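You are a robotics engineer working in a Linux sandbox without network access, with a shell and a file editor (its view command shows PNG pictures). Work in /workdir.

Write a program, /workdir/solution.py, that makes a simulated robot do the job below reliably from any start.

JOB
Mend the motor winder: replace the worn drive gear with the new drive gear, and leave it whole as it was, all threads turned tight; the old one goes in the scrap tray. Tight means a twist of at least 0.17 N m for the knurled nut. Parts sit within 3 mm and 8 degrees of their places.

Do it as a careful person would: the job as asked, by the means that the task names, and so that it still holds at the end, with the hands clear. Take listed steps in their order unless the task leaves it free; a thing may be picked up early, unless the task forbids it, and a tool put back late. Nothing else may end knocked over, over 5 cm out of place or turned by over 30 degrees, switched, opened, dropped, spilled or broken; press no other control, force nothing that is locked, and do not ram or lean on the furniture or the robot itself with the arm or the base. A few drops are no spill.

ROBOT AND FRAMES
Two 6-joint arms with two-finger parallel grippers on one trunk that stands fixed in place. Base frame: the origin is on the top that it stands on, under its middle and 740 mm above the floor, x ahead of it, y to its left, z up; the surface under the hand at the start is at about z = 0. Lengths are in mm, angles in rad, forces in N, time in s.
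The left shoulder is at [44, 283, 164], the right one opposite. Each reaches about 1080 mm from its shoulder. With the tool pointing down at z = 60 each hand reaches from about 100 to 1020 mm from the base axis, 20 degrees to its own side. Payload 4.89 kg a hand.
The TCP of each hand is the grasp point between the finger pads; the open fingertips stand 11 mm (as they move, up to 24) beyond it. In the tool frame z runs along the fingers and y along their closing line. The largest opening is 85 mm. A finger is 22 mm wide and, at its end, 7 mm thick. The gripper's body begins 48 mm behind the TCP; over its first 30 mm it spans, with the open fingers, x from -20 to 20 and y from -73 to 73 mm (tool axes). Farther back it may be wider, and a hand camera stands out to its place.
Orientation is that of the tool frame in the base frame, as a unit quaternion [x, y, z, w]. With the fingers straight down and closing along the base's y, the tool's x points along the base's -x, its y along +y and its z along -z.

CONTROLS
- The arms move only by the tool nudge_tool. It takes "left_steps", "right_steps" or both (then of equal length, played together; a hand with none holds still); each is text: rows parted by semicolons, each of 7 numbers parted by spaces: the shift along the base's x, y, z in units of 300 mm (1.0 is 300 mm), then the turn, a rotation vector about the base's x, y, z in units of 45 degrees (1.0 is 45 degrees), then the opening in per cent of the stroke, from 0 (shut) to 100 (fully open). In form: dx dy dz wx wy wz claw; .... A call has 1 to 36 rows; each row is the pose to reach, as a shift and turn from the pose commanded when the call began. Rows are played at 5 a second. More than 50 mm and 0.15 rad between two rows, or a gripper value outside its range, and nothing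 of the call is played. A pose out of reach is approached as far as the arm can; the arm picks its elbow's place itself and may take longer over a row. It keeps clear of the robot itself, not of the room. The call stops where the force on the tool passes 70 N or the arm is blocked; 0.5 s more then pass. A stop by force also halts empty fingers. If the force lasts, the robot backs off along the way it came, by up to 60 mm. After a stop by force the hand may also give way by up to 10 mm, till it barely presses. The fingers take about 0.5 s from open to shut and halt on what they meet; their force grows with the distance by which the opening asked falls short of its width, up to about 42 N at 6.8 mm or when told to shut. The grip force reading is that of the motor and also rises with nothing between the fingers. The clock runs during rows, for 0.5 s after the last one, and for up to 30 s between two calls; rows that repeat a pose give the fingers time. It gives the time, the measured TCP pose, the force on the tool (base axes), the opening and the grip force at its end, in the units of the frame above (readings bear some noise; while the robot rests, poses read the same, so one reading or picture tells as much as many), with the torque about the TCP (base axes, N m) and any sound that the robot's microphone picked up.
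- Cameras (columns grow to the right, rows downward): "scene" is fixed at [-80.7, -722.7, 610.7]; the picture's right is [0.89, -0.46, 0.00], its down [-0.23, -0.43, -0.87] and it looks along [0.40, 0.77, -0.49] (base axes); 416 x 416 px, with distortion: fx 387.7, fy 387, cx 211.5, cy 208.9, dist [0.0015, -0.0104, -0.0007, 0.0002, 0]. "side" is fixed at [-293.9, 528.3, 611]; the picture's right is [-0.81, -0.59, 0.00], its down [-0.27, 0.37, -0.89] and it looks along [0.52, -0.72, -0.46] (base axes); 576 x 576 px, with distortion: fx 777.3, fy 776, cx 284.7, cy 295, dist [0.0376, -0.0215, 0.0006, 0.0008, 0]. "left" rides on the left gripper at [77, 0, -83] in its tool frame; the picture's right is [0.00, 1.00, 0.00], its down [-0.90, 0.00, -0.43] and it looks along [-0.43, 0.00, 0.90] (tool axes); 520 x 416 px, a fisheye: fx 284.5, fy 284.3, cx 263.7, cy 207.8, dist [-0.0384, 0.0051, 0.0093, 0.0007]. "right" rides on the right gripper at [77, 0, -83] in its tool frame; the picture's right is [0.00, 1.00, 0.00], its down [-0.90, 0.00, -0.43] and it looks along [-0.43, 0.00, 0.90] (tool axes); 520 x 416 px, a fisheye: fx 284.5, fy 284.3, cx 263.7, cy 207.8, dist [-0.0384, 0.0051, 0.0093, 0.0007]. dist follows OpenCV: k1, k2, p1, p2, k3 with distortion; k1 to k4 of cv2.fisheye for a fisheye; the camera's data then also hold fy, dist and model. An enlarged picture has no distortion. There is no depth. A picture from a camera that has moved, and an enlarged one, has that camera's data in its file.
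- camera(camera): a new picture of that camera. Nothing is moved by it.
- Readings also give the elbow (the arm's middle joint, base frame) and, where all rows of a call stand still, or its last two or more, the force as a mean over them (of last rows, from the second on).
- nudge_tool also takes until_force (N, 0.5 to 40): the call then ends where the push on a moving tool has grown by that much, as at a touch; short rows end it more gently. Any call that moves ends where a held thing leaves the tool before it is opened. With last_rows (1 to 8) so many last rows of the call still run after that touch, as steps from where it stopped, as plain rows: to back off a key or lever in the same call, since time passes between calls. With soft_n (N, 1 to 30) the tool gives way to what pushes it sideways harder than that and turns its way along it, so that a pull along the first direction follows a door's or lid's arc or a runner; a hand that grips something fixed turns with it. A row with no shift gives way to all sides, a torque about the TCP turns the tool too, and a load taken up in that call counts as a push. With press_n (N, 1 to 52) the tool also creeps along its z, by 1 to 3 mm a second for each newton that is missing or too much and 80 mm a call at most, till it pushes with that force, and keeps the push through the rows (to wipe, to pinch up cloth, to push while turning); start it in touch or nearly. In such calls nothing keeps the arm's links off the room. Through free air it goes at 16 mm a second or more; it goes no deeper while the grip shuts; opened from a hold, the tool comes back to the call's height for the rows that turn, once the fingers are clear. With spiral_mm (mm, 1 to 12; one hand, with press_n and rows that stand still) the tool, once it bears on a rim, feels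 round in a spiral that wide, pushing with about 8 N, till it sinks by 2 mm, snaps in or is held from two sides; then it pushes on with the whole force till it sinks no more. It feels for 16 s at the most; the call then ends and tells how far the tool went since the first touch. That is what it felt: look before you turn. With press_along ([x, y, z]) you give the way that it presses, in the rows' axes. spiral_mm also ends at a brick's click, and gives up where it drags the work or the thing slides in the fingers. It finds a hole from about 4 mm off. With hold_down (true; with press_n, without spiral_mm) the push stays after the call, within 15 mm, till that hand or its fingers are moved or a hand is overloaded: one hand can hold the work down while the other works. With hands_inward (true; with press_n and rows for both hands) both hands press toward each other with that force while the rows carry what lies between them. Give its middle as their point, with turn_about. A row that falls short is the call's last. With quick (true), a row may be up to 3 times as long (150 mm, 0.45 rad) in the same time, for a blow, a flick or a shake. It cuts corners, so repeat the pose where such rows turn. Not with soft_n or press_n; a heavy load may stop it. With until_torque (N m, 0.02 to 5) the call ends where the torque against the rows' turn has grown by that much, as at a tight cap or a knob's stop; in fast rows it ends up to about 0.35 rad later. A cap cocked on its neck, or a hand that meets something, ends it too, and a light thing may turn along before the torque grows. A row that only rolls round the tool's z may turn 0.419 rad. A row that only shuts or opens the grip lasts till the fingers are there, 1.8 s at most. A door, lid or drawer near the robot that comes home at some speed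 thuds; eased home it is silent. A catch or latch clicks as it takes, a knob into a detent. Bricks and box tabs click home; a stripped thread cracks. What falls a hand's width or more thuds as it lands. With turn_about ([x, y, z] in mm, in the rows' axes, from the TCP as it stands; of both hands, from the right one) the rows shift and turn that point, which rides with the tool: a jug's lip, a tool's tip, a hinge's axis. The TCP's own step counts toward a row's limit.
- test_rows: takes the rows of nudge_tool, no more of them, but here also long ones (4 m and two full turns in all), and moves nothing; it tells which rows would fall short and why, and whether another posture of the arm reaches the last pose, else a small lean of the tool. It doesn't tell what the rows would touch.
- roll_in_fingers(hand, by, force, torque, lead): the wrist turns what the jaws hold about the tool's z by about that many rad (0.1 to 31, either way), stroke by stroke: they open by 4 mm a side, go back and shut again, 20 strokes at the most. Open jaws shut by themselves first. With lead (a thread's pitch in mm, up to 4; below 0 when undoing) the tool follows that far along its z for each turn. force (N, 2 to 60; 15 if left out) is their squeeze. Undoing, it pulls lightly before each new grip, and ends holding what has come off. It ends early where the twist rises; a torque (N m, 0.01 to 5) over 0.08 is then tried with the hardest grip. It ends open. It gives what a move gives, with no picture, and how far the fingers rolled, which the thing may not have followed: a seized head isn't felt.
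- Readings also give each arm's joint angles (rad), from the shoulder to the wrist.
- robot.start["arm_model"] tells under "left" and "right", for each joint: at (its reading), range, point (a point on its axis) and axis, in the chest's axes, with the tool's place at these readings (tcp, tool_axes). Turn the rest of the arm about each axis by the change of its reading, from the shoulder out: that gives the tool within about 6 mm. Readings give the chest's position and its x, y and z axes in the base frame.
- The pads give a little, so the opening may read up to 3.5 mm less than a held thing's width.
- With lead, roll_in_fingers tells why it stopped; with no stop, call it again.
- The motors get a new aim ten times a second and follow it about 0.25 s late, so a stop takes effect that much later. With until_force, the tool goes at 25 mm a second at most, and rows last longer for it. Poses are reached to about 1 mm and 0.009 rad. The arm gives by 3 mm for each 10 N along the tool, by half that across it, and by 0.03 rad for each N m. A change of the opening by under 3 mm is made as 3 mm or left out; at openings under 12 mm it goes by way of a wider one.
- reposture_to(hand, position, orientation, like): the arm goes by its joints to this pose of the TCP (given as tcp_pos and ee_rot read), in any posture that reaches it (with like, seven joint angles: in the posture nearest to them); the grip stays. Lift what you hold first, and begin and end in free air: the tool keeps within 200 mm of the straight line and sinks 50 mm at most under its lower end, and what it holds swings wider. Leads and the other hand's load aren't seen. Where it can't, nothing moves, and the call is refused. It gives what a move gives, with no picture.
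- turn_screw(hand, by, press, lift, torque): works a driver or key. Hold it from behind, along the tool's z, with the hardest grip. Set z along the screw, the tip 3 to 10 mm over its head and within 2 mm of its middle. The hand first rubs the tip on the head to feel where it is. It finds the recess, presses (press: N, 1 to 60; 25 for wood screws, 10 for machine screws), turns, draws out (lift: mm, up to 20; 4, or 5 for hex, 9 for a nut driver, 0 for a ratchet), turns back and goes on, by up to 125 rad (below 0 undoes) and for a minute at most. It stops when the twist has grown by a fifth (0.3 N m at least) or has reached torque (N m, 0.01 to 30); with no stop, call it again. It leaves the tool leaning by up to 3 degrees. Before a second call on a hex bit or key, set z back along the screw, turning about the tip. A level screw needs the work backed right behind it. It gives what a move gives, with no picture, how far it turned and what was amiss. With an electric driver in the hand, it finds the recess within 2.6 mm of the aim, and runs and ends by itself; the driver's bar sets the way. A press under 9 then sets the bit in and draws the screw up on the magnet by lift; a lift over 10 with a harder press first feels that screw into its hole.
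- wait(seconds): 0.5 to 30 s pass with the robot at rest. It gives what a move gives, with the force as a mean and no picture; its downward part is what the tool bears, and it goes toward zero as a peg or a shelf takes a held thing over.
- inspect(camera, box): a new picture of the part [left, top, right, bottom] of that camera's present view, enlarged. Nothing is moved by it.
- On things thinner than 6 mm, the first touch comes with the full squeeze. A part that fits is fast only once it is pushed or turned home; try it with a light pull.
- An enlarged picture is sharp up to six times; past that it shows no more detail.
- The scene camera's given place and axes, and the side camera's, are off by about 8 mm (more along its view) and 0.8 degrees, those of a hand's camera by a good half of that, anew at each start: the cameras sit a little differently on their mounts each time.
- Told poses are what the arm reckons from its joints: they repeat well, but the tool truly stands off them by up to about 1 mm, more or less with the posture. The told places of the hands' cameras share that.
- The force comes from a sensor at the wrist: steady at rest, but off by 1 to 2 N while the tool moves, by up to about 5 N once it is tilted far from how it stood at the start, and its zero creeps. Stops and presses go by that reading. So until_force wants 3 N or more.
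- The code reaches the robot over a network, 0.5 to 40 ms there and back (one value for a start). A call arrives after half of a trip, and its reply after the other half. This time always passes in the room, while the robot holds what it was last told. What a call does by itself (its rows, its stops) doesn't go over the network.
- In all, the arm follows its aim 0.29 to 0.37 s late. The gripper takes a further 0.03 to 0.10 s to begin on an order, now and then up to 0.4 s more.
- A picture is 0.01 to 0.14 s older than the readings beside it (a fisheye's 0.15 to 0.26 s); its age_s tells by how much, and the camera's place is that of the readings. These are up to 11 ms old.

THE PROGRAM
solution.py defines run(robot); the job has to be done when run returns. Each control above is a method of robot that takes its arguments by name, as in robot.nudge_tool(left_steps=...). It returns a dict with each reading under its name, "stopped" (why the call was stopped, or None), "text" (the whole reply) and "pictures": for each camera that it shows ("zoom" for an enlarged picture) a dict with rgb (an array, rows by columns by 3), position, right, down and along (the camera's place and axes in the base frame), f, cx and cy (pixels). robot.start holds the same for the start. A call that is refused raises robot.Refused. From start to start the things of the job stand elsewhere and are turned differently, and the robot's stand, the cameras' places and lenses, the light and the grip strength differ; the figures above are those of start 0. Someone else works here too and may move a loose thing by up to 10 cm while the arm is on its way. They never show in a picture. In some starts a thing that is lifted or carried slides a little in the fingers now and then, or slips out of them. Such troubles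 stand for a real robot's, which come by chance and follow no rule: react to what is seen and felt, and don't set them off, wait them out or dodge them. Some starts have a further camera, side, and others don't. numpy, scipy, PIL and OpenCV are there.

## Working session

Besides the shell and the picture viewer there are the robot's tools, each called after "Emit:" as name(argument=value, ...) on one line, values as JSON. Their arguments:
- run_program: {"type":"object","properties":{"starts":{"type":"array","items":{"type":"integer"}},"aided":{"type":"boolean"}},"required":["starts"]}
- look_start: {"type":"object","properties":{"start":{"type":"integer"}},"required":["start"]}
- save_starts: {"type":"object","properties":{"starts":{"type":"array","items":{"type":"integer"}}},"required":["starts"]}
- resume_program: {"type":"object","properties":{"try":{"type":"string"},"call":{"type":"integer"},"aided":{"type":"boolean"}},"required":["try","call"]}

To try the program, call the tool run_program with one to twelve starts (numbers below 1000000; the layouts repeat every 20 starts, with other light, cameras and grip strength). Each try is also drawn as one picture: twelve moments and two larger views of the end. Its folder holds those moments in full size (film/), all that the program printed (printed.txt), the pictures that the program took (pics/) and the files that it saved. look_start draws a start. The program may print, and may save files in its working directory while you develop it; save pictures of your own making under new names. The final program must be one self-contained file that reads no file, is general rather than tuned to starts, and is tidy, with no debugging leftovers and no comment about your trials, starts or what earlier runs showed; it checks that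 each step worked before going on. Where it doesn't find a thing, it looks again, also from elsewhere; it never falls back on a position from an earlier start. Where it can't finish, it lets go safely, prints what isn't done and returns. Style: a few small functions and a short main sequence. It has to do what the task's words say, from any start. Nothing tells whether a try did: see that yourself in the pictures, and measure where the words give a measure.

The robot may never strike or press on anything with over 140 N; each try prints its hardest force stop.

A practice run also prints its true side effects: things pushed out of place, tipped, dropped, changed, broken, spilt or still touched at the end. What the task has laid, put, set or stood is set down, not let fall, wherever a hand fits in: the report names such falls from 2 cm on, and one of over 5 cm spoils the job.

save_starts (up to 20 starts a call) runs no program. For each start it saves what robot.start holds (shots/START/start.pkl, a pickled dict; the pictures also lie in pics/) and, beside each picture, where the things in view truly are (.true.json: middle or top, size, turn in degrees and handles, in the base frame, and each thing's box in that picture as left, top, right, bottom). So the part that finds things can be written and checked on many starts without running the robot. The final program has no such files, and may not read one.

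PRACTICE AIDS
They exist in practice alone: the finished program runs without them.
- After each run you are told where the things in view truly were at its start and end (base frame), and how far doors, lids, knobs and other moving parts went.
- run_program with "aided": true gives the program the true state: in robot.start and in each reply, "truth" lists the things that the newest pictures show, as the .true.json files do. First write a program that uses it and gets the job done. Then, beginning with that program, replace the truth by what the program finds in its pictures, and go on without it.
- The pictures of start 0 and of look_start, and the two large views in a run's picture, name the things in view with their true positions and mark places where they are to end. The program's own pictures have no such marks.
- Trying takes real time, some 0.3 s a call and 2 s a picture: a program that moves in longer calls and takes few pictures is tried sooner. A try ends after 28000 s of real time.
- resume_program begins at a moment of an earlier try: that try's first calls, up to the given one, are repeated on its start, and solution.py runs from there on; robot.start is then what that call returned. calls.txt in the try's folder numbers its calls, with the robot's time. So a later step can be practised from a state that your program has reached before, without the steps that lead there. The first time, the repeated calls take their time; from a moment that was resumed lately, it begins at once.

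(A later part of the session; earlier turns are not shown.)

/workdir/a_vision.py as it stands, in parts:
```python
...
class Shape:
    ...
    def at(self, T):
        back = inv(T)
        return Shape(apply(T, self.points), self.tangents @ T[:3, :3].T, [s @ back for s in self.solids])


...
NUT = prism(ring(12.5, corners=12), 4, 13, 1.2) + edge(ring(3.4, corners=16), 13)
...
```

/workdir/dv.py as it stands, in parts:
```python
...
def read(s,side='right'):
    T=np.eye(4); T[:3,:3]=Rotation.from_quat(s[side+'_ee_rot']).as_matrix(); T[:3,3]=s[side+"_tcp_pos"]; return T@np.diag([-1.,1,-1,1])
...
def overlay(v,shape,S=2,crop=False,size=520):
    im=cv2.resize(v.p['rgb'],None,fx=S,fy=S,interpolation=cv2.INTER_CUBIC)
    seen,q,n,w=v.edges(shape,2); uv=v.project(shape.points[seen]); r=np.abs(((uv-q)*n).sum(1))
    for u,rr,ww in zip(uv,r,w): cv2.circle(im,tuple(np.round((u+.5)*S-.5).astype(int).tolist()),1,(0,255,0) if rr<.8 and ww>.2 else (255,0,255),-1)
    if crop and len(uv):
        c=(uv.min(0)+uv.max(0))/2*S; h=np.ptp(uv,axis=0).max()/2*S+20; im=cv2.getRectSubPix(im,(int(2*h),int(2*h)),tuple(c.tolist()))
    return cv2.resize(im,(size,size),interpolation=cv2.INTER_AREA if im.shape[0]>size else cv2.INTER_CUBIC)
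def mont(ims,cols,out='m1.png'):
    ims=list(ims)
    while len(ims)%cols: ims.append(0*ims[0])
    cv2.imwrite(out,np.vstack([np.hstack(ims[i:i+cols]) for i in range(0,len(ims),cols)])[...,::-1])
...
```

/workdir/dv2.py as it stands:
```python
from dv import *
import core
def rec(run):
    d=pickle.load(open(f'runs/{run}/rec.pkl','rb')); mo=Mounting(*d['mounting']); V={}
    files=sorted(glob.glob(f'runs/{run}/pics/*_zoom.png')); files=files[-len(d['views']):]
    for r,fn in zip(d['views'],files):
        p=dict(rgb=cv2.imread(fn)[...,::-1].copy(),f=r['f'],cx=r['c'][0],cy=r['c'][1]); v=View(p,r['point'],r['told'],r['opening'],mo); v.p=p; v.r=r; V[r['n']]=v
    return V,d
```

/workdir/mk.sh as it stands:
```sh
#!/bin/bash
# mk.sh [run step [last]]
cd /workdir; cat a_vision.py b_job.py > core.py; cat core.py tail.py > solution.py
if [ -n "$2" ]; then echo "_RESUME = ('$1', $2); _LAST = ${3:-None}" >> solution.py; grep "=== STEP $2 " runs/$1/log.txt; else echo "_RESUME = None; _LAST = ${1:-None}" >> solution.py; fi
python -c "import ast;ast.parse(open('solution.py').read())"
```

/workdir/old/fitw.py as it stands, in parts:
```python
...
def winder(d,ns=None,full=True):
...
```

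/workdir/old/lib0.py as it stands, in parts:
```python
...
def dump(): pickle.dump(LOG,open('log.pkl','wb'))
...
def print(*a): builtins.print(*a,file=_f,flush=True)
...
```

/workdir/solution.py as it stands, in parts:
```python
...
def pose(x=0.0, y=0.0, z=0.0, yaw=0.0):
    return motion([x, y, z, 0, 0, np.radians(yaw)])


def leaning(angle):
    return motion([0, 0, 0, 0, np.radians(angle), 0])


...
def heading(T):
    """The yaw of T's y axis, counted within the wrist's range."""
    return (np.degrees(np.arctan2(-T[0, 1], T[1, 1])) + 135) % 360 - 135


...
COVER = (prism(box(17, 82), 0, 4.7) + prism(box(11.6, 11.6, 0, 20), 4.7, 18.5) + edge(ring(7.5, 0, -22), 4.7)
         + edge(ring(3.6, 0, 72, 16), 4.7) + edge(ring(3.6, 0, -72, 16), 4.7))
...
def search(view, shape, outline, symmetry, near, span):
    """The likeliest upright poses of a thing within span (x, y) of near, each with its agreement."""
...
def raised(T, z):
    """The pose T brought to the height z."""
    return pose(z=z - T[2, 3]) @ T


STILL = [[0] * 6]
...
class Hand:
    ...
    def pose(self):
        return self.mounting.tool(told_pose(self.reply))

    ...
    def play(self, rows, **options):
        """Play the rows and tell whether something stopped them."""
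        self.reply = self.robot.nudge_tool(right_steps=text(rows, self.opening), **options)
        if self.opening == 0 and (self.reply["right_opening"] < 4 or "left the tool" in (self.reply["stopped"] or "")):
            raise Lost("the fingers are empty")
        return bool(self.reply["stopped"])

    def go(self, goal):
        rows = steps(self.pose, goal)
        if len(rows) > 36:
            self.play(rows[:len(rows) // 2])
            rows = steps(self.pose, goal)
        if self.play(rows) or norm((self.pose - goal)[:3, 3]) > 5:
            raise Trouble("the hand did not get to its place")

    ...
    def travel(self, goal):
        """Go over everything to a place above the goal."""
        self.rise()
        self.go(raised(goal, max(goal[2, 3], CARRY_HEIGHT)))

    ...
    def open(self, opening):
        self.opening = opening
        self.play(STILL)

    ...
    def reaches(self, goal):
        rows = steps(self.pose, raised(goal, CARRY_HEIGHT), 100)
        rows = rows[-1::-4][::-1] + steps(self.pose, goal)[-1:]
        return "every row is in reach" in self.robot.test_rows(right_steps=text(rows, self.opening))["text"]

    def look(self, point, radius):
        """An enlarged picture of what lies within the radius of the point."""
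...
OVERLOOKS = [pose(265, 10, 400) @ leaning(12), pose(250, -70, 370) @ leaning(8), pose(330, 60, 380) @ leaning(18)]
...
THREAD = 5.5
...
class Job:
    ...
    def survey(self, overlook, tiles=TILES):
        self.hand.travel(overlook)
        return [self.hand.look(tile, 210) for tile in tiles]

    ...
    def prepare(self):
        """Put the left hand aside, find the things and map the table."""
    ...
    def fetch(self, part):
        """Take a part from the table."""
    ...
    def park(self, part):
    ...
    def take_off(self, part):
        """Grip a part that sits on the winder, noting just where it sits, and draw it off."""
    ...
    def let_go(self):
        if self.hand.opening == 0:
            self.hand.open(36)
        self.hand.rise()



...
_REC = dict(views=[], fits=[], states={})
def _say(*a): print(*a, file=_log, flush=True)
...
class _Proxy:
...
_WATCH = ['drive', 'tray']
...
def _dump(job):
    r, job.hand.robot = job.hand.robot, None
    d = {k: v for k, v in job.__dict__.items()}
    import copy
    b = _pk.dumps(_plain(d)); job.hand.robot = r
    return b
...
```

View /workdir/runs/016_start39/film.png

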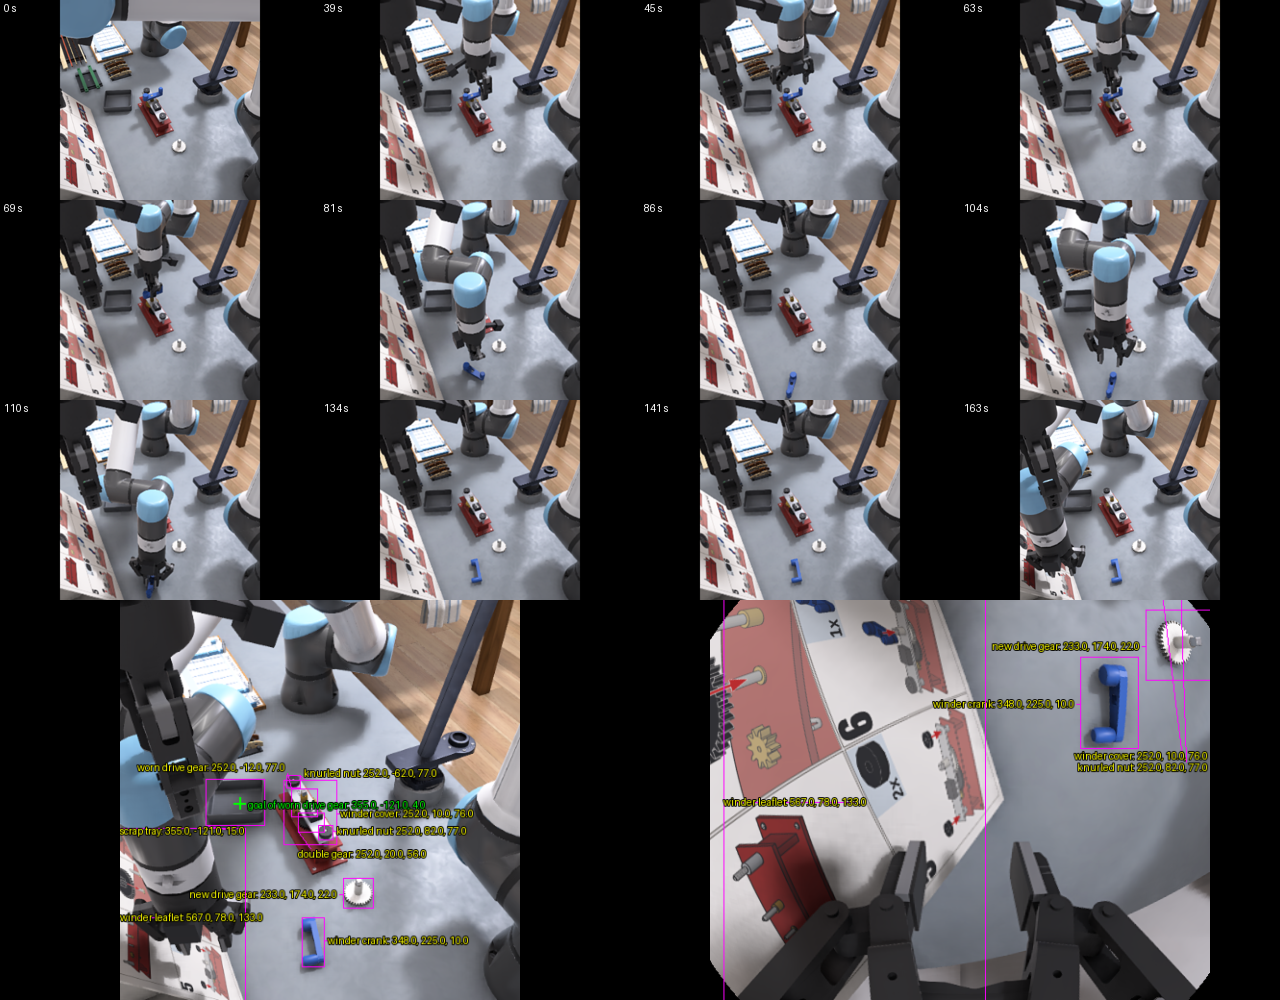

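```bash
cd /workdir && cat > t4.py <<'E'
from dv2 import *
V,d=rec('016_start30'); F={f['n']:f for f in d['fits']}
ims=[overlay(V[n],NUT.at(F[n]['T']),size=400) for n in (326,344)]+[cv2.resize(V[n].p['rgb'],(400,400)) for n in (337,339)]
V,d=rec('016_start39'); F={f['n']:f for f in d['fits']}
ims+=[cv2.resize(V[n].p['rgb'],(400,400)) for n in (37,88,90,115)]
mont(ims,4)
E
python t4.py
```

```text
(no output)
```

View /workdir/m1.png

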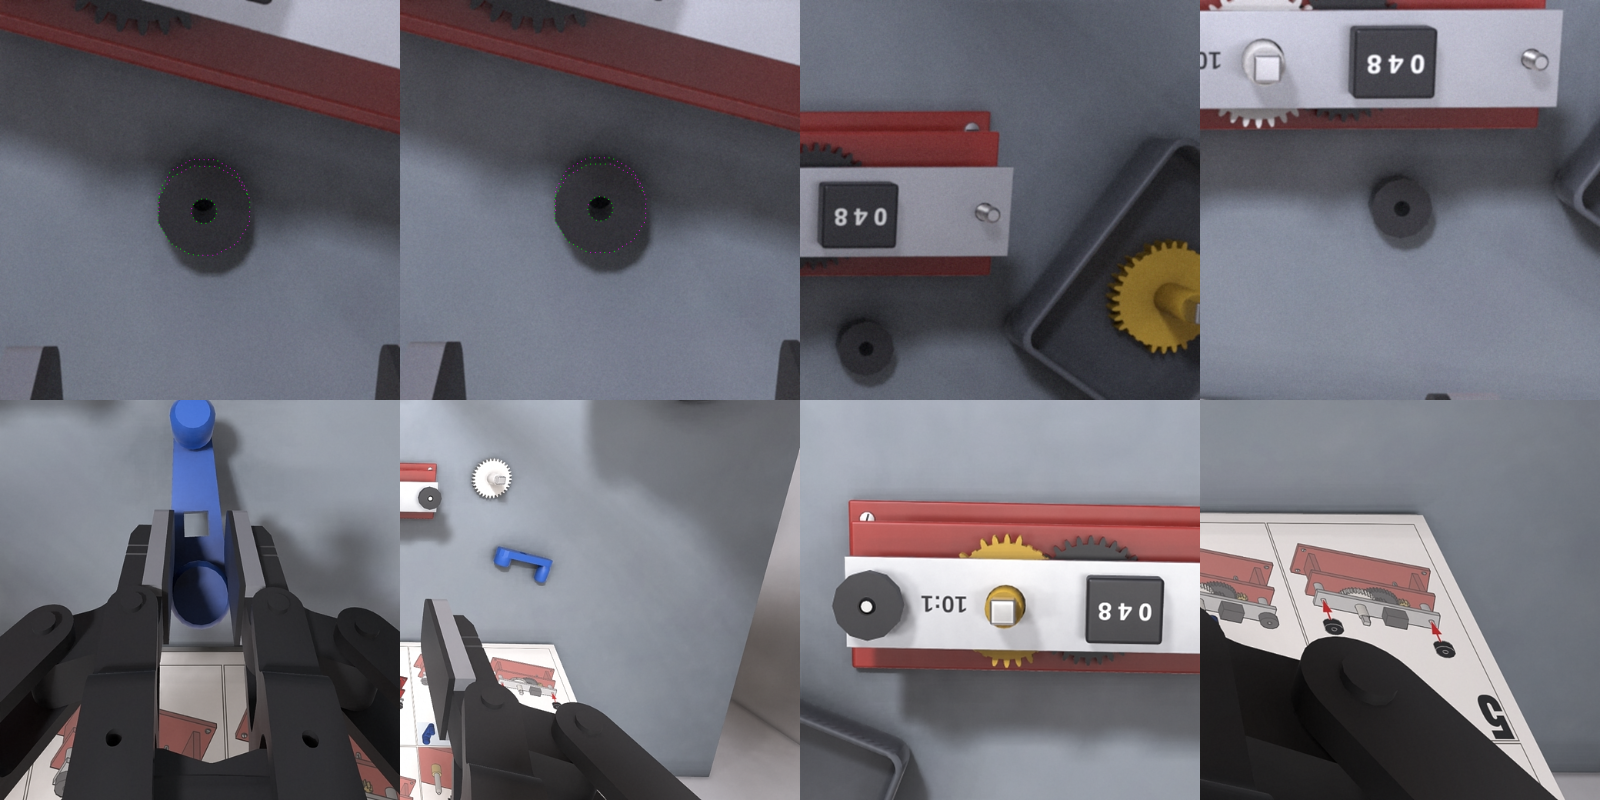

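```bash
cd /workdir && cat > tail_drop.py <<'E'

def run(robot):
    px = _Proxy(robot); job = Job(px); hand = job.hand
    rng = np.random.default_rng(int(abs(robot.start['right_tcp_pos'][0] * 1000 + robot.start['pictures']['right']['rgb'].sum())))
    _REC['drops'] = []
    def truth(part, near):
        word = part.name.split()[0 if 'gear' in part.name else -1]
        c = [t for t in px.truth or [] if 'centre' in t and word in t['name']]
        if part.shape is NUT:
            other = [n for n in job.nuts if n is not part][0]
            c = [t for t in c if norm(np.array(t['centre']) - other.middle) > 6]
        return c[0] if c else None
    def drop(part):
        seat = part.seat if part.shape is not NUT else pose(z=THREAD) @ part.seat
        over = rng.random() < 0.6
        lean = rng.uniform(-1, 1) * (25 if part.shape is not COVER else 10) * (rng.random() < 0.6)
        a = rng.uniform(0, 2 * np.pi); d = rng.uniform(2, 25) if over else rng.uniform(25, 90)
        goal = pose(*(hand.pose[:3, 3] * [0, 0, 1] + (seat @ inv(job.held))[:3, 3] * [1, 1, 0] + [d * np.cos(a), d * np.sin(a), 0]), np.clip(heading(hand.pose) + rng.uniform(-20, 20), -80, 180)) @ leaning(lean)
        hand.go(raised(goal, 158))
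        v = 0 if over and rng.random() < 0.6 else rng.uniform(10, 40)
        rows = [[v * k * np.cos(a), v * k * np.sin(a), 0, 0, 0, 0] for k in (0.5, 1, 1.5)]
        hand.opening = 40; hand.play(rows); hand.play(STILL)
        part.pose = pose(*hand.pose[:2, 3])
        first = px.n
        job.survey(OVERLOOKS[0]); t = None
        hand.look(part.pose[:3, 3], 210); t = truth(part, None)
        job.survey(OVERLOOKS[1], [part.pose[:3, 3]]); t = truth(part, None) or t
        w = job.winder.pose[:3, 3]
        if t:
            c = np.array(t['centre'], float)
            near = abs(c[0] - w[0]) < 70 and abs(c[1] - w[1]) < 120
            for yaw in (0, 90, 180):
                g = pose(*(w[:2] if near else c[:2]), 230, yaw)
                if hand.reaches(g):
                    hand.travel(g)
                    if near: hand.look(w + [0, 0, 50], 130)
                    hand.look(c, part.size + 30); t = truth(part, None) or t
        _say('DROP', part.name, 'over' if over else 'off', 'd%.0f lean%.0f v%.0f' % (d, lean, v), t and (np.round(np.array(t['centre']) - w).tolist(), t['yaw'], t['tilt'], t['foot_top_z']))
        _REC['drops'].append(dict(part=part.name, first=first, last=px.n, truth=t, state=_dump(job)))
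        hand.travel(pose(*w, 0))
        return t
    try:
        job.prepare()
        for part in (job.crank, *job.nuts, job.cover, job.worn):
            _WATCH[:] = [part.name.split()[0 if 'gear' in part.name else -1]]
            job.take_off(part)
            for k in range(3):
                t = drop(part)
                if not t: break
                c = np.array(t['centre'], float)
                if t['tilt'] < 4 and t['foot_top_z'][0] < 2:
                    found = search(hand.look(c, 80), part.shape, part.outline, part.symmetry, c * [1, 1, 0], (10, 10))
                    part.pose = max(found, key=lambda e: e[0])[1]
                    if k == 2: break
                    try: job.fetch(part)
                    except Trouble: job.let_go(); break
                elif t['tilt'] < 4 and norm(c[:2] - part.seat[:2, 3]) < 6 and abs(t['foot_top_z'][0] - part.seat[2, 3]) < 7:
                    part.pose = raised(part.seat, t['foot_top_z'][0])
                    job.take_off(part)
                    if k == 2: job.park(part)
                else:
                    part.pose = pose(*c[:2]); break
        print('finished')
    except Exception:
        _say(_tb.format_exc()); print('call', px.n, _tb.format_exc().split('\n')[-2])
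    finally:
        _pk.dump(_REC, open('rec.pkl', 'wb'))
E
./mk.sh && cat tail_drop.py >> solution.py && python -c "import ast;ast.parse(open('solution.py').read())"
```

```text
(no output)
```

Emit:
run_program(starts=[40,41,42,43,45,46,48,50,53,55,57,59], aided=true)

```text
start 40: the program ran to its end; ended at 408 s after 307 calls; force stops 0; side effects: winder gear old was dropped, not set down; picture: runs/017_start40/film.png
truly, at the start (base frame, mm): double gear middle [202.0, -30.0, 56.0], turned -90.0 degrees; new drive gear middle [255.0, -190.0, 22.0], turned -25.0 degrees; winder cover middle [202.0, -40.0, 76.0], turned -90.0 degrees; winder crank middle [197.0, -62.0, 104.0], turned 180.0 degrees; knurled nut middle [202.0, 32.0, 77.0], turned -90.0 degrees; knurled nut middle [202.0, -112.0, 77.0], turned -90.0 degrees; worn drive gear middle [202.0, -62.0, 77.0], turned -90.0 degrees; scrap tray top [325.0, 65.0, 4.0], turned 82.0 degrees; winder leaflet middle [553.0, -70.0, 133.0], turned -90.0 degrees; scrap tray middle [325.0, 65.0, 15.0], turned 82.0 degrees; clamp bar middle [407.0, -365.0, 16.0], turned 0.0 degrees; clamp bar middle [357.0, -365.0, 16.0], turned 0.0 degrees
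truly, at the end (base frame, mm): double gear middle [202.0, -30.0, 56.0], turned -90.0 degrees; new drive gear middle [255.0, -190.0, 22.0], turned -25.0 degrees; winder cover middle [270.0, -29.0, 15.0], turned -78.0 degrees; winder crank middle [351.0, -41.0, 10.0], turned 45.0 degrees; knurled nut middle [204.0, 246.0, 7.0], turned -50.0 degrees; knurled nut middle [119.0, -157.0, 7.0], turned 25.0 degrees; worn drive gear middle [162.0, -25.0, 18.0], turned 103.0 degrees; scrap tray top [327.0, 68.0, 4.0], turned 83.0 degrees; winding hook middle [202.0, 2.0, 38.0], turned to -3.7 degrees (shut 0.0, open 360.0); scrap tray middle [327.0, 68.0, 15.0], turned 83.0 degrees; wing rib middle [242.0, -328.0, 18.0], turned -90.0 degrees; root rib middle [242.0, -355.0, 18.0], turned -90.0 degrees; winder leaflet middle [553.0, -70.0, 133.0], turned -90.0 degrees; wing rib middle [242.0, -382.0, 18.0], turned -90.0 degrees; clamp bar middle [357.0, -365.0, 16.0], turned 0.0 degrees; root rib middle [242.0, -409.0, 18.0], turned -90.0 degrees
truly, parts that move: winding hook turns from 0 (shut) to 360 (open) degrees: 0 at the start, -3.7 to 0 on the way, -3.7 at the end
finished

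start 41: the program ran to its end; ended at 421 s after 352 calls; force stops 0; side effects: winder nut on the floor; picture: runs/017_start41/film.png
truly, at the start (base frame, mm): double gear middle [202.0, -30.0, 56.0], turned -90.0 degrees; new drive gear middle [231.0, -249.0, 22.0], turned 123.0 degrees; winder cover middle [202.0, -40.0, 76.0], turned -90.0 degrees; winder crank middle [197.0, -62.0, 104.0], turned 180.0 degrees; knurled nut middle [202.0, 32.0, 77.0], turned -90.0 degrees; knurled nut middle [202.0, -112.0, 77.0], turned -90.0 degrees; worn drive gear middle [202.0, -62.0, 77.0], turned -90.0 degrees; scrap tray top [125.0, 157.0, 4.0], turned -69.0 degrees; winder leaflet middle [465.0, 26.0, 133.0], turned -94.0 degrees; clamp bar middle [407.0, -365.0, 16.0], turned 0.0 degrees; clamp bar middle [357.0, -365.0, 16.0], turned 0.0 degrees; wing rib middle [242.0, -328.0, 18.0], turned -90.0 degrees
truly, at the end (base frame, mm): double gear middle [202.0, -30.0, 56.0], turned -90.0 degrees; new drive gear middle [231.0, -249.0, 22.0], turned 123.0 degrees; winder cover middle [276.0, -49.0, 15.0], turned -83.0 degrees; winder crank middle [334.0, -58.0, 12.0], turned -74.0 degrees; knurled nut middle [310.0, -14.0, 7.0], turned 16.0 degrees; knurled nut middle [-394.0, -86.0, -733.0], turned -175.0 degrees; worn drive gear middle [200.0, -3.0, 71.0], turned 104.0 degrees; scrap tray top [125.0, 157.0, 4.0], turned -69.0 degrees; winding hook middle [202.0, 2.0, 38.0], turned to -0.8 degrees (shut 0.0, open 360.0); scrap tray middle [125.0, 157.0, 15.0], turned -69.0 degrees; winder leaflet middle [465.0, 26.0, 133.0], turned -94.0 degrees; wing rib middle [242.0, -328.0, 18.0], turned -90.0 degrees; root rib middle [242.0, -355.0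, 18.0], turned -90.0 degrees; wing rib middle [242.0, -382.0, 18.0], turned -90.0 degrees; clamp bar middle [357.0, -365.0, 16.0], turned 0.0 degrees; root rib middle [242.0, -409.0, 18.0], turned -90.0 degrees
truly, parts that move: winding hook turns from 0 (shut) to 360 (open) degrees: 0 at the start, -0.8 to 0 on the way, -0.8 at the end
finished

start 42: the program ran to its end; ended at 472 s after 363 calls; force stops 0; side effects: winder gear old was dropped, not set down; picture: runs/017_start42/film.png
truly, at the start (base frame, mm): double gear middle [252.0, 70.0, 56.0], turned -90.0 degrees; new drive gear middle [240.0, -112.0, 22.0], turned 83.0 degrees; winder cover middle [252.0, 60.0, 76.0], turned -90.0 degrees; winder crank middle [247.0, 38.0, 104.0], turned 180.0 degrees; knurled nut middle [252.0, 132.0, 77.0], turned -90.0 degrees; knurled nut middle [252.0, -12.0, 77.0], turned -90.0 degrees; worn drive gear middle [252.0, 38.0, 77.0], turned -90.0 degrees; scrap tray top [192.0, 254.0, 4.0], turned -75.0 degrees; winder leaflet middle [528.0, 97.0, 133.0], turned -83.0 degrees; wing rib middle [292.0, -228.0, 18.0], turned -90.0 degrees; clamp bar middle [407.0, -265.0, 16.0], turned 0.0 degrees; scrap tray middle [192.0, 254.0, 15.0], turned -75.0 degrees; root rib middle [292.0, -255.0, 18.0], turned -90.0 degrees; clamp bar middle [457.0, -265.0, 16.0], turned 0.0 degrees
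truly, at the end (base frame, mm): double gear middle [252.0, 70.0, 56.0], turned -90.0 degrees; new drive gear middle [240.0, -112.0, 22.0], turned 83.0 degrees; winder cover middle [316.0, 56.0, 10.0], turned -92.0 degrees; winder crank middle [155.0, 96.0, 10.0], turned -121.0 degrees; knurled nut middle [152.0, 99.0, 7.0], turned -144.0 degrees; knurled nut middle [351.0, -164.0, 12.0], turned 167.0 degrees; worn drive gear middle [147.0, 70.0, 23.0], turned -126.0 degrees; scrap tray top [192.0, 254.0, 4.0], turned -75.0 degrees; winding hook middle [252.0, 102.0, 38.0], turned to -0.0 degrees (shut 0.0, open 360.0); scrap tray middle [192.0, 254.0, 15.0], turned -75.0 degrees; winder leaflet middle [528.0, 97.0, 133.0], turned -83.0 degrees; wing rib middle [292.0, -228.0, 18.0], turned -90.0 degrees; root rib middle [292.0, -255.0, 18.0], turned -90.0 degrees; wing rib middle [292.0, -282.0, 18.0], turned -90.0 degrees; clamp bar middle [407.0, -265.0, 16.0], turned 0.0 degrees; root rib middle [292.0, -309.0, 18.0], turned -90.0 degrees
truly, parts that move: winding hook turns from 0 (shut) to 360 (open) degrees: 0 at the start, 0 to 0 on the way, -0 at the end
finished

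start 43: the program ran to its end; ended at 398 s after 307 calls; force stops 0; side effects: none; picture: runs/017_start43/film.png
truly, at the start (base frame, mm): double gear middle [252.0, 20.0, 56.0], turned -90.0 degrees; new drive gear middle [216.0, -168.0, 22.0], turned -17.0 degrees; winder cover middle [252.0, 10.0, 76.0], turned -90.0 degrees; winder crank middle [247.0, -12.0, 104.0], turned 180.0 degrees; knurled nut middle [252.0, 82.0, 77.0], turned -90.0 degrees; knurled nut middle [252.0, -62.0, 77.0], turned -90.0 degrees; worn drive gear middle [252.0, -12.0, 77.0], turned -90.0 degrees; scrap tray top [369.0, 87.0, 4.0], turned 143.0 degrees; winder leaflet middle [584.0, 12.0, 133.0], turned -93.0 degrees; clamp bar middle [457.0, -315.0, 16.0], turned 0.0 degrees; clamp bar middle [407.0, -315.0, 16.0], turned 0.0 degrees; scrap tray middle [369.0, 87.0, 15.0], turned 143.0 degrees
truly, at the end (base frame, mm): double gear middle [252.0, 20.0, 56.0], turned -90.0 degrees; new drive gear middle [216.0, -168.0, 22.0], turned -17.0 degrees; winder cover middle [288.0, 63.0, 35.0], turned -122.0 degrees; winder crank middle [334.0, 29.0, 22.0], turned 74.0 degrees; knurled nut middle [223.0, 122.0, 7.0], turned 172.0 degrees; knurled nut middle [208.0, -125.0, 12.0], turned 121.0 degrees; worn drive gear middle [295.0, -58.0, 17.0], turned 110.0 degrees; scrap tray top [369.0, 87.0, 4.0], turned 143.0 degrees; winding hook middle [252.0, 52.0, 38.0], turned to -0.0 degrees (shut 0.0, open 360.0); scrap tray middle [369.0, 87.0, 15.0], turned 143.0 degrees; wing rib middle [292.0, -278.0, 18.0], turned -90.0 degrees; winder leaflet middle [584.0, 12.0, 133.0], turned -93.0 degrees; root rib middle [292.0, -305.0, 18.0], turned -90.0 degrees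; wing rib middle [292.0, -332.0, 18.0], turned -90.0 degrees; clamp bar middle [407.0, -315.0, 16.0], turned 0.0 degrees; root rib middle [292.0, -359.0, 18.0], turned -90.0 degrees
truly, parts that move: winding hook turns from 0 (shut) to 360 (open) degrees: 0 at the start, 0 to 0 on the way, -0 at the end
finished

start 45: the program ran to its end; ended at 413 s after 316 calls; force stops 0; side effects: winder gear old was dropped, not set down; picture: runs/017_start45/film.png
truly, at the start (base frame, mm): double gear middle [202.0, -30.0, 56.0], turned -90.0 degrees; new drive gear middle [361.0, -200.0, 22.0], turned 74.0 degrees; winder cover middle [202.0, -40.0, 76.0], turned -90.0 degrees; winder crank middle [197.0, -62.0, 104.0], turned 180.0 degrees; knurled nut middle [202.0, 32.0, 77.0], turned -90.0 degrees; knurled nut middle [202.0, -112.0, 77.0], turned -90.0 degrees; worn drive gear middle [202.0, -62.0, 77.0], turned -90.0 degrees; scrap tray top [130.0, 104.0, 4.0], turned -117.0 degrees; winder leaflet middle [493.0, 65.0, 133.0], turned -94.0 degrees; clamp bar middle [407.0, -365.0, 16.0], turned 0.0 degrees; clamp bar middle [357.0, -365.0, 16.0], turned 0.0 degrees; wing rib middle [242.0, -328.0, 18.0], turned -90.0 degrees
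truly, at the end (base frame, mm): double gear middle [202.0, -30.0, 56.0], turned -91.0 degrees; new drive gear middle [361.0, -200.0, 22.0], turned 74.0 degrees; winder cover middle [111.0, -14.0, 27.0], turned 79.0 degrees; winder crank middle [35.0, -60.0, 16.0], turned -2.0 degrees; knurled nut middle [391.0, -169.0, 7.0], turned -177.0 degrees; knurled nut middle [256.0, -123.0, 7.0], turned -48.0 degrees; worn drive gear middle [149.0, -5.0, 15.0], turned 157.0 degrees; scrap tray top [130.0, 105.0, 4.0], turned -117.0 degrees; winding hook middle [202.0, 2.0, 38.0], turned to 1.1 degrees (shut 0.0, open 360.0); scrap tray middle [130.0, 105.0, 15.0], turned -117.0 degrees; winder leaflet middle [493.0, 65.0, 133.0], turned -94.0 degrees; wing rib middle [242.0, -328.0, 18.0], turned -90.0 degrees; root rib middle [242.0, -355.0, 18.0], turned -90.0 degrees; wing rib middle [242.0, -382.0, 18.0], turned -90.0 degrees; clamp bar middle [357.0, -365.0, 16.0], turned 0.0 degrees; root rib middle [242.0, -409.0, 18.0], turned -90.0 degrees
truly, parts that move: winding hook turns from 0 (shut) to 360 (open) degrees: 0.6 at the start, 0.6 to 1.1 on the way, 1.1 at the end
finished

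start 46: the program ran to its end; ended at 408 s after 301 calls; force stops 0; side effects: winder gear old was dropped, not set down; picture: runs/017_start46/film.png
truly, at the start (base frame, mm): double gear middle [202.0, -30.0, 56.0], turned -90.0 degrees; new drive gear middle [299.0, 51.0, 22.0], turned -146.0 degrees; winder cover middle [202.0, -40.0, 76.0], turned -90.0 degrees; winder crank middle [197.0, -62.0, 104.0], turned 180.0 degrees; knurled nut middle [202.0, 32.0, 77.0], turned -90.0 degrees; knurled nut middle [202.0, -112.0, 77.0], turned -90.0 degrees; worn drive gear middle [202.0, -62.0, 77.0], turned -90.0 degrees; scrap tray top [165.0, 161.0, 4.0], turned -68.0 degrees; winder leaflet middle [488.0, 52.0, 133.0], turned -88.0 degrees; clamp bar middle [407.0, -365.0, 16.0], turned 0.0 degrees; clamp bar middle [357.0, -365.0, 16.0], turned 0.0 degrees
truly, at the end (base frame, mm): double gear middle [202.0, -30.0, 56.0], turned -88.0 degrees; new drive gear middle [331.0, 56.0, 22.0], turned -156.0 degrees; winder cover middle [307.0, -17.0, 14.0], turned -83.0 degrees; winder crank middle [150.0, 33.0, 18.0], turned -103.0 degrees; knurled nut middle [242.0, 83.0, 12.0], turned -13.0 degrees; knurled nut middle [230.0, -42.0, 12.0], turned -163.0 degrees; worn drive gear middle [130.0, -22.0, 15.0], turned -156.0 degrees; scrap tray top [165.0, 161.0, 4.0], turned -68.0 degrees; winding hook middle [202.0, 2.0, 38.0], turned to -0.2 degrees (shut 0.0, open 360.0); scrap tray middle [165.0, 161.0, 15.0], turned -68.0 degrees; winder leaflet middle [488.0, 52.0, 133.0], turned -88.0 degrees; wing rib middle [242.0, -328.0, 18.0], turned -90.0 degrees; root rib middle [242.0, -355.0, 18.0], turned -90.0 degrees; wing rib middle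 [242.0, -382.0, 18.0], turned -90.0 degrees; clamp bar middle [357.0, -365.0, 16.0], turned 0.0 degrees; root rib middle [242.0, -409.0, 18.0], turned -90.0 degrees
truly, parts that move: winding hook turns from 0 (shut) to 360 (open) degrees: 0 at the start, -0.2 to 0 on the way, -0.2 at the end
finished

start 48: the program ran to its end; ended at 483 s after 367 calls; force stops 0; side effects: winder gear old was dropped, not set down; picture: runs/017_start48/film.png
truly, at the start (base frame, mm): double gear middle [202.0, -30.0, 56.0], turned -90.0 degrees; new drive gear middle [176.0, -184.0, 22.0], turned 102.0 degrees; winder cover middle [202.0, -40.0, 76.0], turned -90.0 degrees; winder crank middle [197.0, -62.0, 104.0], turned 180.0 degrees; knurled nut middle [202.0, 32.0, 77.0], turned -90.0 degrees; knurled nut middle [202.0, -112.0, 77.0], turned -90.0 degrees; worn drive gear middle [202.0, -62.0, 77.0], turned -90.0 degrees; scrap tray top [251.0, 173.0, 4.0], turned -129.0 degrees; winder leaflet middle [507.0, 53.0, 133.0], turned -88.0 degrees; clamp bar middle [407.0, -365.0, 16.0], turned 0.0 degrees; clamp bar middle [357.0, -365.0, 16.0], turned 0.0 degrees
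truly, at the end (base frame, mm): double gear middle [202.0, -30.0, 56.0], turned -89.0 degrees; new drive gear middle [176.0, -184.0, 22.0], turned 102.0 degrees; winder cover middle [294.0, -46.0, 15.0], turned -83.0 degrees; winder crank middle [351.0, -73.0, 10.0], turned -2.0 degrees; knurled nut middle [382.0, 197.0, 12.0], turned -152.0 degrees; knurled nut middle [2.0, 90.0, 7.0], turned -61.0 degrees; worn drive gear middle [125.0, -81.0, 14.0], turned -159.0 degrees; scrap tray top [251.0, 174.0, 4.0], turned -130.0 degrees; winding hook middle [202.0, 2.0, 38.0], turned to -0.3 degrees (shut 0.0, open 360.0); scrap tray middle [251.0, 174.0, 15.0], turned -130.0 degrees; winder leaflet middle [507.0, 53.0, 133.0], turned -88.0 degrees; wing rib middle [242.0, -328.0, 18.0], turned -90.0 degrees; root rib middle [242.0, -355.0, 18.0], turned -90.0 degrees; wing rib middle [242.0, -382.0, 18.0], turned -90.0 degrees; clamp bar middle [357.0, -365.0, 16.0], turned 0.0 degrees; root rib middle [242.0, -409.0, 18.0], turned -90.0 degrees
truly, parts that move: winding hook turns from 0 (shut) to 360 (open) degrees: 0 at the start, -0.3 to 0 on the way, -0.3 at the end
finished

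start 50: the program ran to its end; ended at 466 s after 361 calls; force stops 1, the hardest at 70 N; side effects: winder gear old was dropped, not set down; picture: runs/017_start50/film.png
truly, at the start (base frame, mm): double gear middle [252.0, 70.0, 56.0], turned -90.0 degrees; new drive gear middle [221.0, -132.0, 22.0], turned -168.0 degrees; winder cover middle [252.0, 60.0, 76.0], turned -90.0 degrees; winder crank middle [247.0, 38.0, 104.0], turned 180.0 degrees; knurled nut middle [252.0, 132.0, 77.0], turned -90.0 degrees; knurled nut middle [252.0, -12.0, 77.0], turned -90.0 degrees; worn drive gear middle [252.0, 38.0, 77.0], turned -90.0 degrees; scrap tray top [297.0, 234.0, 4.0], turned 145.0 degrees; winder leaflet middle [510.0, 98.0, 133.0], turned -96.0 degrees; clamp bar middle [457.0, -265.0, 16.0], turned 0.0 degrees; scrap tray middle [297.0, 234.0, 15.0], turned 145.0 degrees; clamp bar middle [407.0, -265.0, 16.0], turned 0.0 degrees
truly, at the end (base frame, mm): double gear middle [252.0, 70.0, 56.0], turned -86.0 degrees; new drive gear middle [221.0, -132.0, 22.0], turned -168.0 degrees; winder cover middle [349.0, 108.0, 15.0], turned -49.0 degrees; winder crank middle [302.0, -47.0, 10.0], turned -76.0 degrees; knurled nut middle [202.0, 76.0, 7.0], turned 68.0 degrees; knurled nut middle [396.0, 23.0, 8.0], turned 54.0 degrees; worn drive gear middle [218.0, 41.0, 18.0], turned -131.0 degrees; scrap tray top [297.0, 235.0, 4.0], turned 145.0 degrees; winding hook middle [252.0, 102.0, 38.0], turned to -7.4 degrees (shut 0.0, open 360.0); scrap tray middle [297.0, 235.0, 15.0], turned 145.0 degrees; winder leaflet middle [510.0, 98.0, 133.0], turned -96.0 degrees; wing rib middle [292.0, -228.0, 18.0], turned -90.0 degrees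; root rib middle [292.0, -255.0, 18.0], turned -90.0 degrees; wing rib middle [292.0, -282.0, 18.0], turned -90.0 degrees; clamp bar middle [407.0, -265.0, 16.0], turned 0.0 degrees; root rib middle [292.0, -309.0, 18.0], turned -90.0 degrees
truly, parts that move: winding hook turns from 0 (shut) to 360 (open) degrees: -4 at the start, -7.4 to -4 on the way, -7.4 at the end
finished

start 53: the program ran to its end; ended at 458 s after 346 calls; force stops 0; side effects: none; picture: runs/017_start53/film.png
truly, at the start (base frame, mm): double gear middle [252.0, 70.0, 56.0], turned -90.0 degrees; new drive gear middle [355.0, 223.0, 22.0], turned -169.0 degrees; winder cover middle [252.0, 60.0, 76.0], turned -90.0 degrees; winder crank middle [247.0, 38.0, 104.0], turned 180.0 degrees; knurled nut middle [252.0, 132.0, 77.0], turned -90.0 degrees; knurled nut middle [252.0, -12.0, 77.0], turned -90.0 degrees; worn drive gear middle [252.0, 38.0, 77.0], turned -90.0 degrees; scrap tray top [154.0, 146.0, 4.0], turned -102.0 degrees; winder leaflet middle [537.0, 68.0, 133.0], turned -89.0 degrees; clamp bar middle [457.0, -265.0, 16.0], turned 0.0 degrees; clamp bar middle [407.0, -265.0, 16.0], turned 0.0 degrees
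truly, at the end (base frame, mm): double gear middle [252.0, 70.0, 56.0], turned -89.0 degrees; new drive gear middle [355.0, 224.0, 22.0], turned -169.0 degrees; winder cover middle [143.0, -39.0, 15.0], turned -3.0 degrees; winder crank middle [153.0, 21.0, 10.0], turned -171.0 degrees; knurled nut middle [347.0, 179.0, 7.0], turned 142.0 degrees; knurled nut middle [310.0, 58.0, 7.0], turned 72.0 degrees; worn drive gear middle [190.0, 69.0, 15.0], turned -38.0 degrees; scrap tray top [153.0, 148.0, 4.0], turned -101.0 degrees; winding hook middle [252.0, 102.0, 38.0], turned to -0.8 degrees (shut 0.0, open 360.0); scrap tray middle [153.0, 148.0, 15.0], turned -101.0 degrees; winder leaflet middle [537.0, 68.0, 133.0], turned -89.0 degrees; wing rib middle [292.0, -228.0, 18.0], turned -90.0 degrees; root rib middle [292.0, -255.0, 18.0], turned -90.0 degrees; wing rib middle [292.0, -282.0, 18.0], turned -90.0 degrees; clamp bar middle [407.0, -265.0, 16.0], turned 0.0 degrees; root rib middle [292.0, -309.0, 18.0], turned -90.0 degrees
truly, parts that move: winding hook turns from 0 (shut) to 360 (open) degrees: 0 at the start, -0.8 to 4.1 on the way, -0.8 at the end
finished

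start 55: the program ran to its end; ended at 433 s after 313 calls; force stops 1, the hardest at 70 N; side effects: winder gear old was dropped, not set down; picture: runs/017_start55/film.png
truly, at the start (base frame, mm): double gear middle [252.0, -30.0, 56.0], turned -90.0 degrees; new drive gear middle [334.0, -229.0, 22.0], turned 173.0 degrees; winder cover middle [252.0, -40.0, 76.0], turned -90.0 degrees; winder crank middle [247.0, -62.0, 104.0], turned 180.0 degrees; knurled nut middle [252.0, 32.0, 77.0], turned -90.0 degrees; knurled nut middle [252.0, -112.0, 77.0], turned -90.0 degrees; worn drive gear middle [252.0, -62.0, 77.0], turned -90.0 degrees; scrap tray top [290.0, 119.0, 4.0], turned -7.0 degrees; winder leaflet middle [497.0, 19.0, 133.0], turned -95.0 degrees; clamp bar middle [457.0, -365.0, 16.0], turned 0.0 degrees; clamp bar middle [407.0, -365.0, 16.0], turned 0.0 degrees; scrap tray middle [290.0, 119.0, 15.0], turned -7.0 degrees; wing rib middle [292.0, -328.0, 18.0], turned -90.0 degrees; root rib middle [292.0, -355.0, 18.0], turned -90.0 degrees; wing rib middle [292.0, -382.0, 18.0], turned -90.0 degrees; root rib middle [292.0, -409.0, 18.0], turned -90.0 degrees
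truly, at the end (base frame, mm): double gear middle [252.0, -30.0, 56.0], turned -91.0 degrees; new drive gear middle [334.0, -229.0, 22.0], turned 173.0 degrees; winder cover middle [329.0, -47.0, 17.0], turned -82.0 degrees; winder crank middle [128.0, -98.0, 16.0], turned 16.0 degrees; knurled nut middle [180.0, 11.0, 7.0], turned 105.0 degrees; knurled nut middle [346.0, -116.0, 7.0], turned 3.0 degrees; worn drive gear middle [374.0, -91.0, 30.0], turned -10.0 degrees; scrap tray top [290.0, 119.0, 4.0], turned -7.0 degrees; winding hook middle [252.0, 2.0, 38.0], turned to 0.0 degrees (shut 0.0, open 360.0); scrap tray middle [290.0, 119.0, 15.0], turned -7.0 degrees; winder leaflet middle [497.0, 19.0, 133.0], turned -95.0 degrees; wing rib middle [292.0, -328.0, 18.0], turned -90.0 degrees; root rib middle [292.0, -355.0, 18.0], turned -90.0 degrees; wing rib middle [292.0, -382.0, 18.0], turned -90.0 degrees; clamp bar middle [407.0, -365.0, 16.0], turned 0.0 degrees; root rib middle [292.0, -409.0, 18.0], turned -90.0 degrees
truly, parts that move: winding hook turns from 0 (shut) to 360 (open) degrees: 0 at the start, 0 to 0 on the way, 0 at the end
finished

start 57: the program ran to its end; ended at 406 s after 298 calls; force stops 0; side effects: winder gear old was dropped, not set down; picture: runs/017_start57/film.png
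truly, at the start (base frame, mm): double gear middle [202.0, -30.0, 56.0], turned -90.0 degrees; new drive gear middle [118.0, -240.0, 22.0], turned 73.0 degrees; winder cover middle [202.0, -40.0, 76.0], turned -90.0 degrees; winder crank middle [197.0, -62.0, 104.0], turned 180.0 degrees; knurled nut middle [202.0, 32.0, 77.0], turned -90.0 degrees; knurled nut middle [202.0, -112.0, 77.0], turned -90.0 degrees; worn drive gear middle [202.0, -62.0, 77.0], turned -90.0 degrees; scrap tray top [167.0, 181.0, 4.0], turned -105.0 degrees; winder leaflet middle [537.0, -99.0, 133.0], turned -91.0 degrees; clamp bar middle [407.0, -365.0, 16.0], turned 0.0 degrees; clamp bar middle [357.0, -365.0, 16.0], turned 0.0 degrees; wing rib middle [242.0, -328.0, 18.0], turned -90.0 degrees; root rib middle [242.0, -355.0, 18.0], turned -90.0 degrees
truly, at the end (base frame, mm): double gear middle [202.0, -30.0, 56.0], turned -91.0 degrees; new drive gear middle [118.0, -240.0, 22.0], turned 73.0 degrees; winder cover middle [107.0, 47.0, 15.0], turned -102.0 degrees; winder crank middle [109.0, -77.0, 10.0], turned -55.0 degrees; knurled nut middle [433.0, -18.0, 9.0], turned 75.0 degrees; knurled nut middle [107.0, 18.0, 7.0], turned 34.0 degrees; worn drive gear middle [171.0, -5.0, 18.0], turned 121.0 degrees; scrap tray top [167.0, 181.0, 4.0], turned -105.0 degrees; winding hook middle [202.0, 2.0, 38.0], turned to 0.2 degrees (shut 0.0, open 360.0); scrap tray middle [167.0, 181.0, 15.0], turned -105.0 degrees; wing rib middle [242.0, -328.0, 18.0], turned -90.0 degrees; winder leaflet middle [537.0, -99.0, 133.0], turned -91.0 degrees; root rib middle [242.0, -355.0, 18.0], turned -90.0 degrees; wing rib middle [242.0, -382.0, 18.0], turned -90.0 degrees; clamp bar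 middle [357.0, -365.0, 16.0], turned 0.0 degrees; root rib middle [242.0, -409.0, 18.0], turned -90.0 degrees
truly, parts that move: winding hook turns from 0 (shut) to 360 (open) degrees: 0 at the start, 0 to 0.2 on the way, 0.2 at the end
finished

start 59: the program ran to its end; ended at 440 s after 337 calls; force stops 0; side effects: winder gear old on the floor; winder gear old was dropped, not set down; picture: runs/017_start59/film.png
truly, at the start (base frame, mm): double gear middle [252.0, 20.0, 56.0], turned -90.0 degrees; new drive gear middle [233.0, 174.0, 22.0], turned -91.0 degrees; winder cover middle [252.0, 10.0, 76.0], turned -90.0 degrees; winder crank middle [247.0, -12.0, 104.0], turned 180.0 degrees; knurled nut middle [252.0, 82.0, 77.0], turned -90.0 degrees; knurled nut middle [252.0, -62.0, 77.0], turned -90.0 degrees; worn drive gear middle [252.0, -12.0, 77.0], turned -90.0 degrees; scrap tray top [355.0, -121.0, 4.0], turned -21.0 degrees; winder leaflet middle [564.0, 76.0, 133.0], turned -90.0 degrees; clamp bar middle [457.0, -315.0, 16.0], turned 0.0 degrees; clamp bar middle [407.0, -315.0, 16.0], turned 0.0 degrees; scrap tray middle [355.0, -121.0, 15.0], turned -21.0 degrees; wing rib middle [292.0, -278.0, 18.0], turned -90.0 degrees; root rib middle [292.0, -305.0, 18.0], turned -90.0 degrees
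truly, at the end (base frame, mm): double gear middle [252.0, 20.0, 56.0], turned -90.0 degrees; new drive gear middle [233.0, 174.0, 22.0], turned -91.0 degrees; winder cover middle [299.0, 81.0, 13.0], turned -92.0 degrees; winder crank middle [146.0, 24.0, 10.0], turned 2.0 degrees; knurled nut middle [330.0, 23.0, 7.0], turned 54.0 degrees; knurled nut middle [458.0, 54.0, 8.0], turned -55.0 degrees; worn drive gear middle [-137.0, 199.0, -725.0], turned -143.0 degrees; scrap tray top [355.0, -121.0, 4.0], turned -21.0 degrees; winding hook middle [252.0, 52.0, 38.0], turned to -0.0 degrees (shut 0.0, open 360.0); scrap tray middle [355.0, -121.0, 15.0], turned -21.0 degrees; winder leaflet middle [564.0, 76.0, 133.0], turned -90.0 degrees; wing rib middle [292.0, -278.0, 18.0], turned -90.0 degrees; root rib middle [292.0, -305.0, 18.0], turned -90.0 degrees; wing rib middle [292.0, -332.0, 18.0], turned -90.0 degrees; clamp bar middle [407.0, -315.0, 16.0], turned 0.0 degrees; root rib middle [292.0, -359.0, 18.0], turned -90.0 degrees
truly, parts that move: winding hook turns from 0 (shut) to 360 (open) degrees: 0 at the start, 0 to 0 on the way, -0 at the end
finished
```

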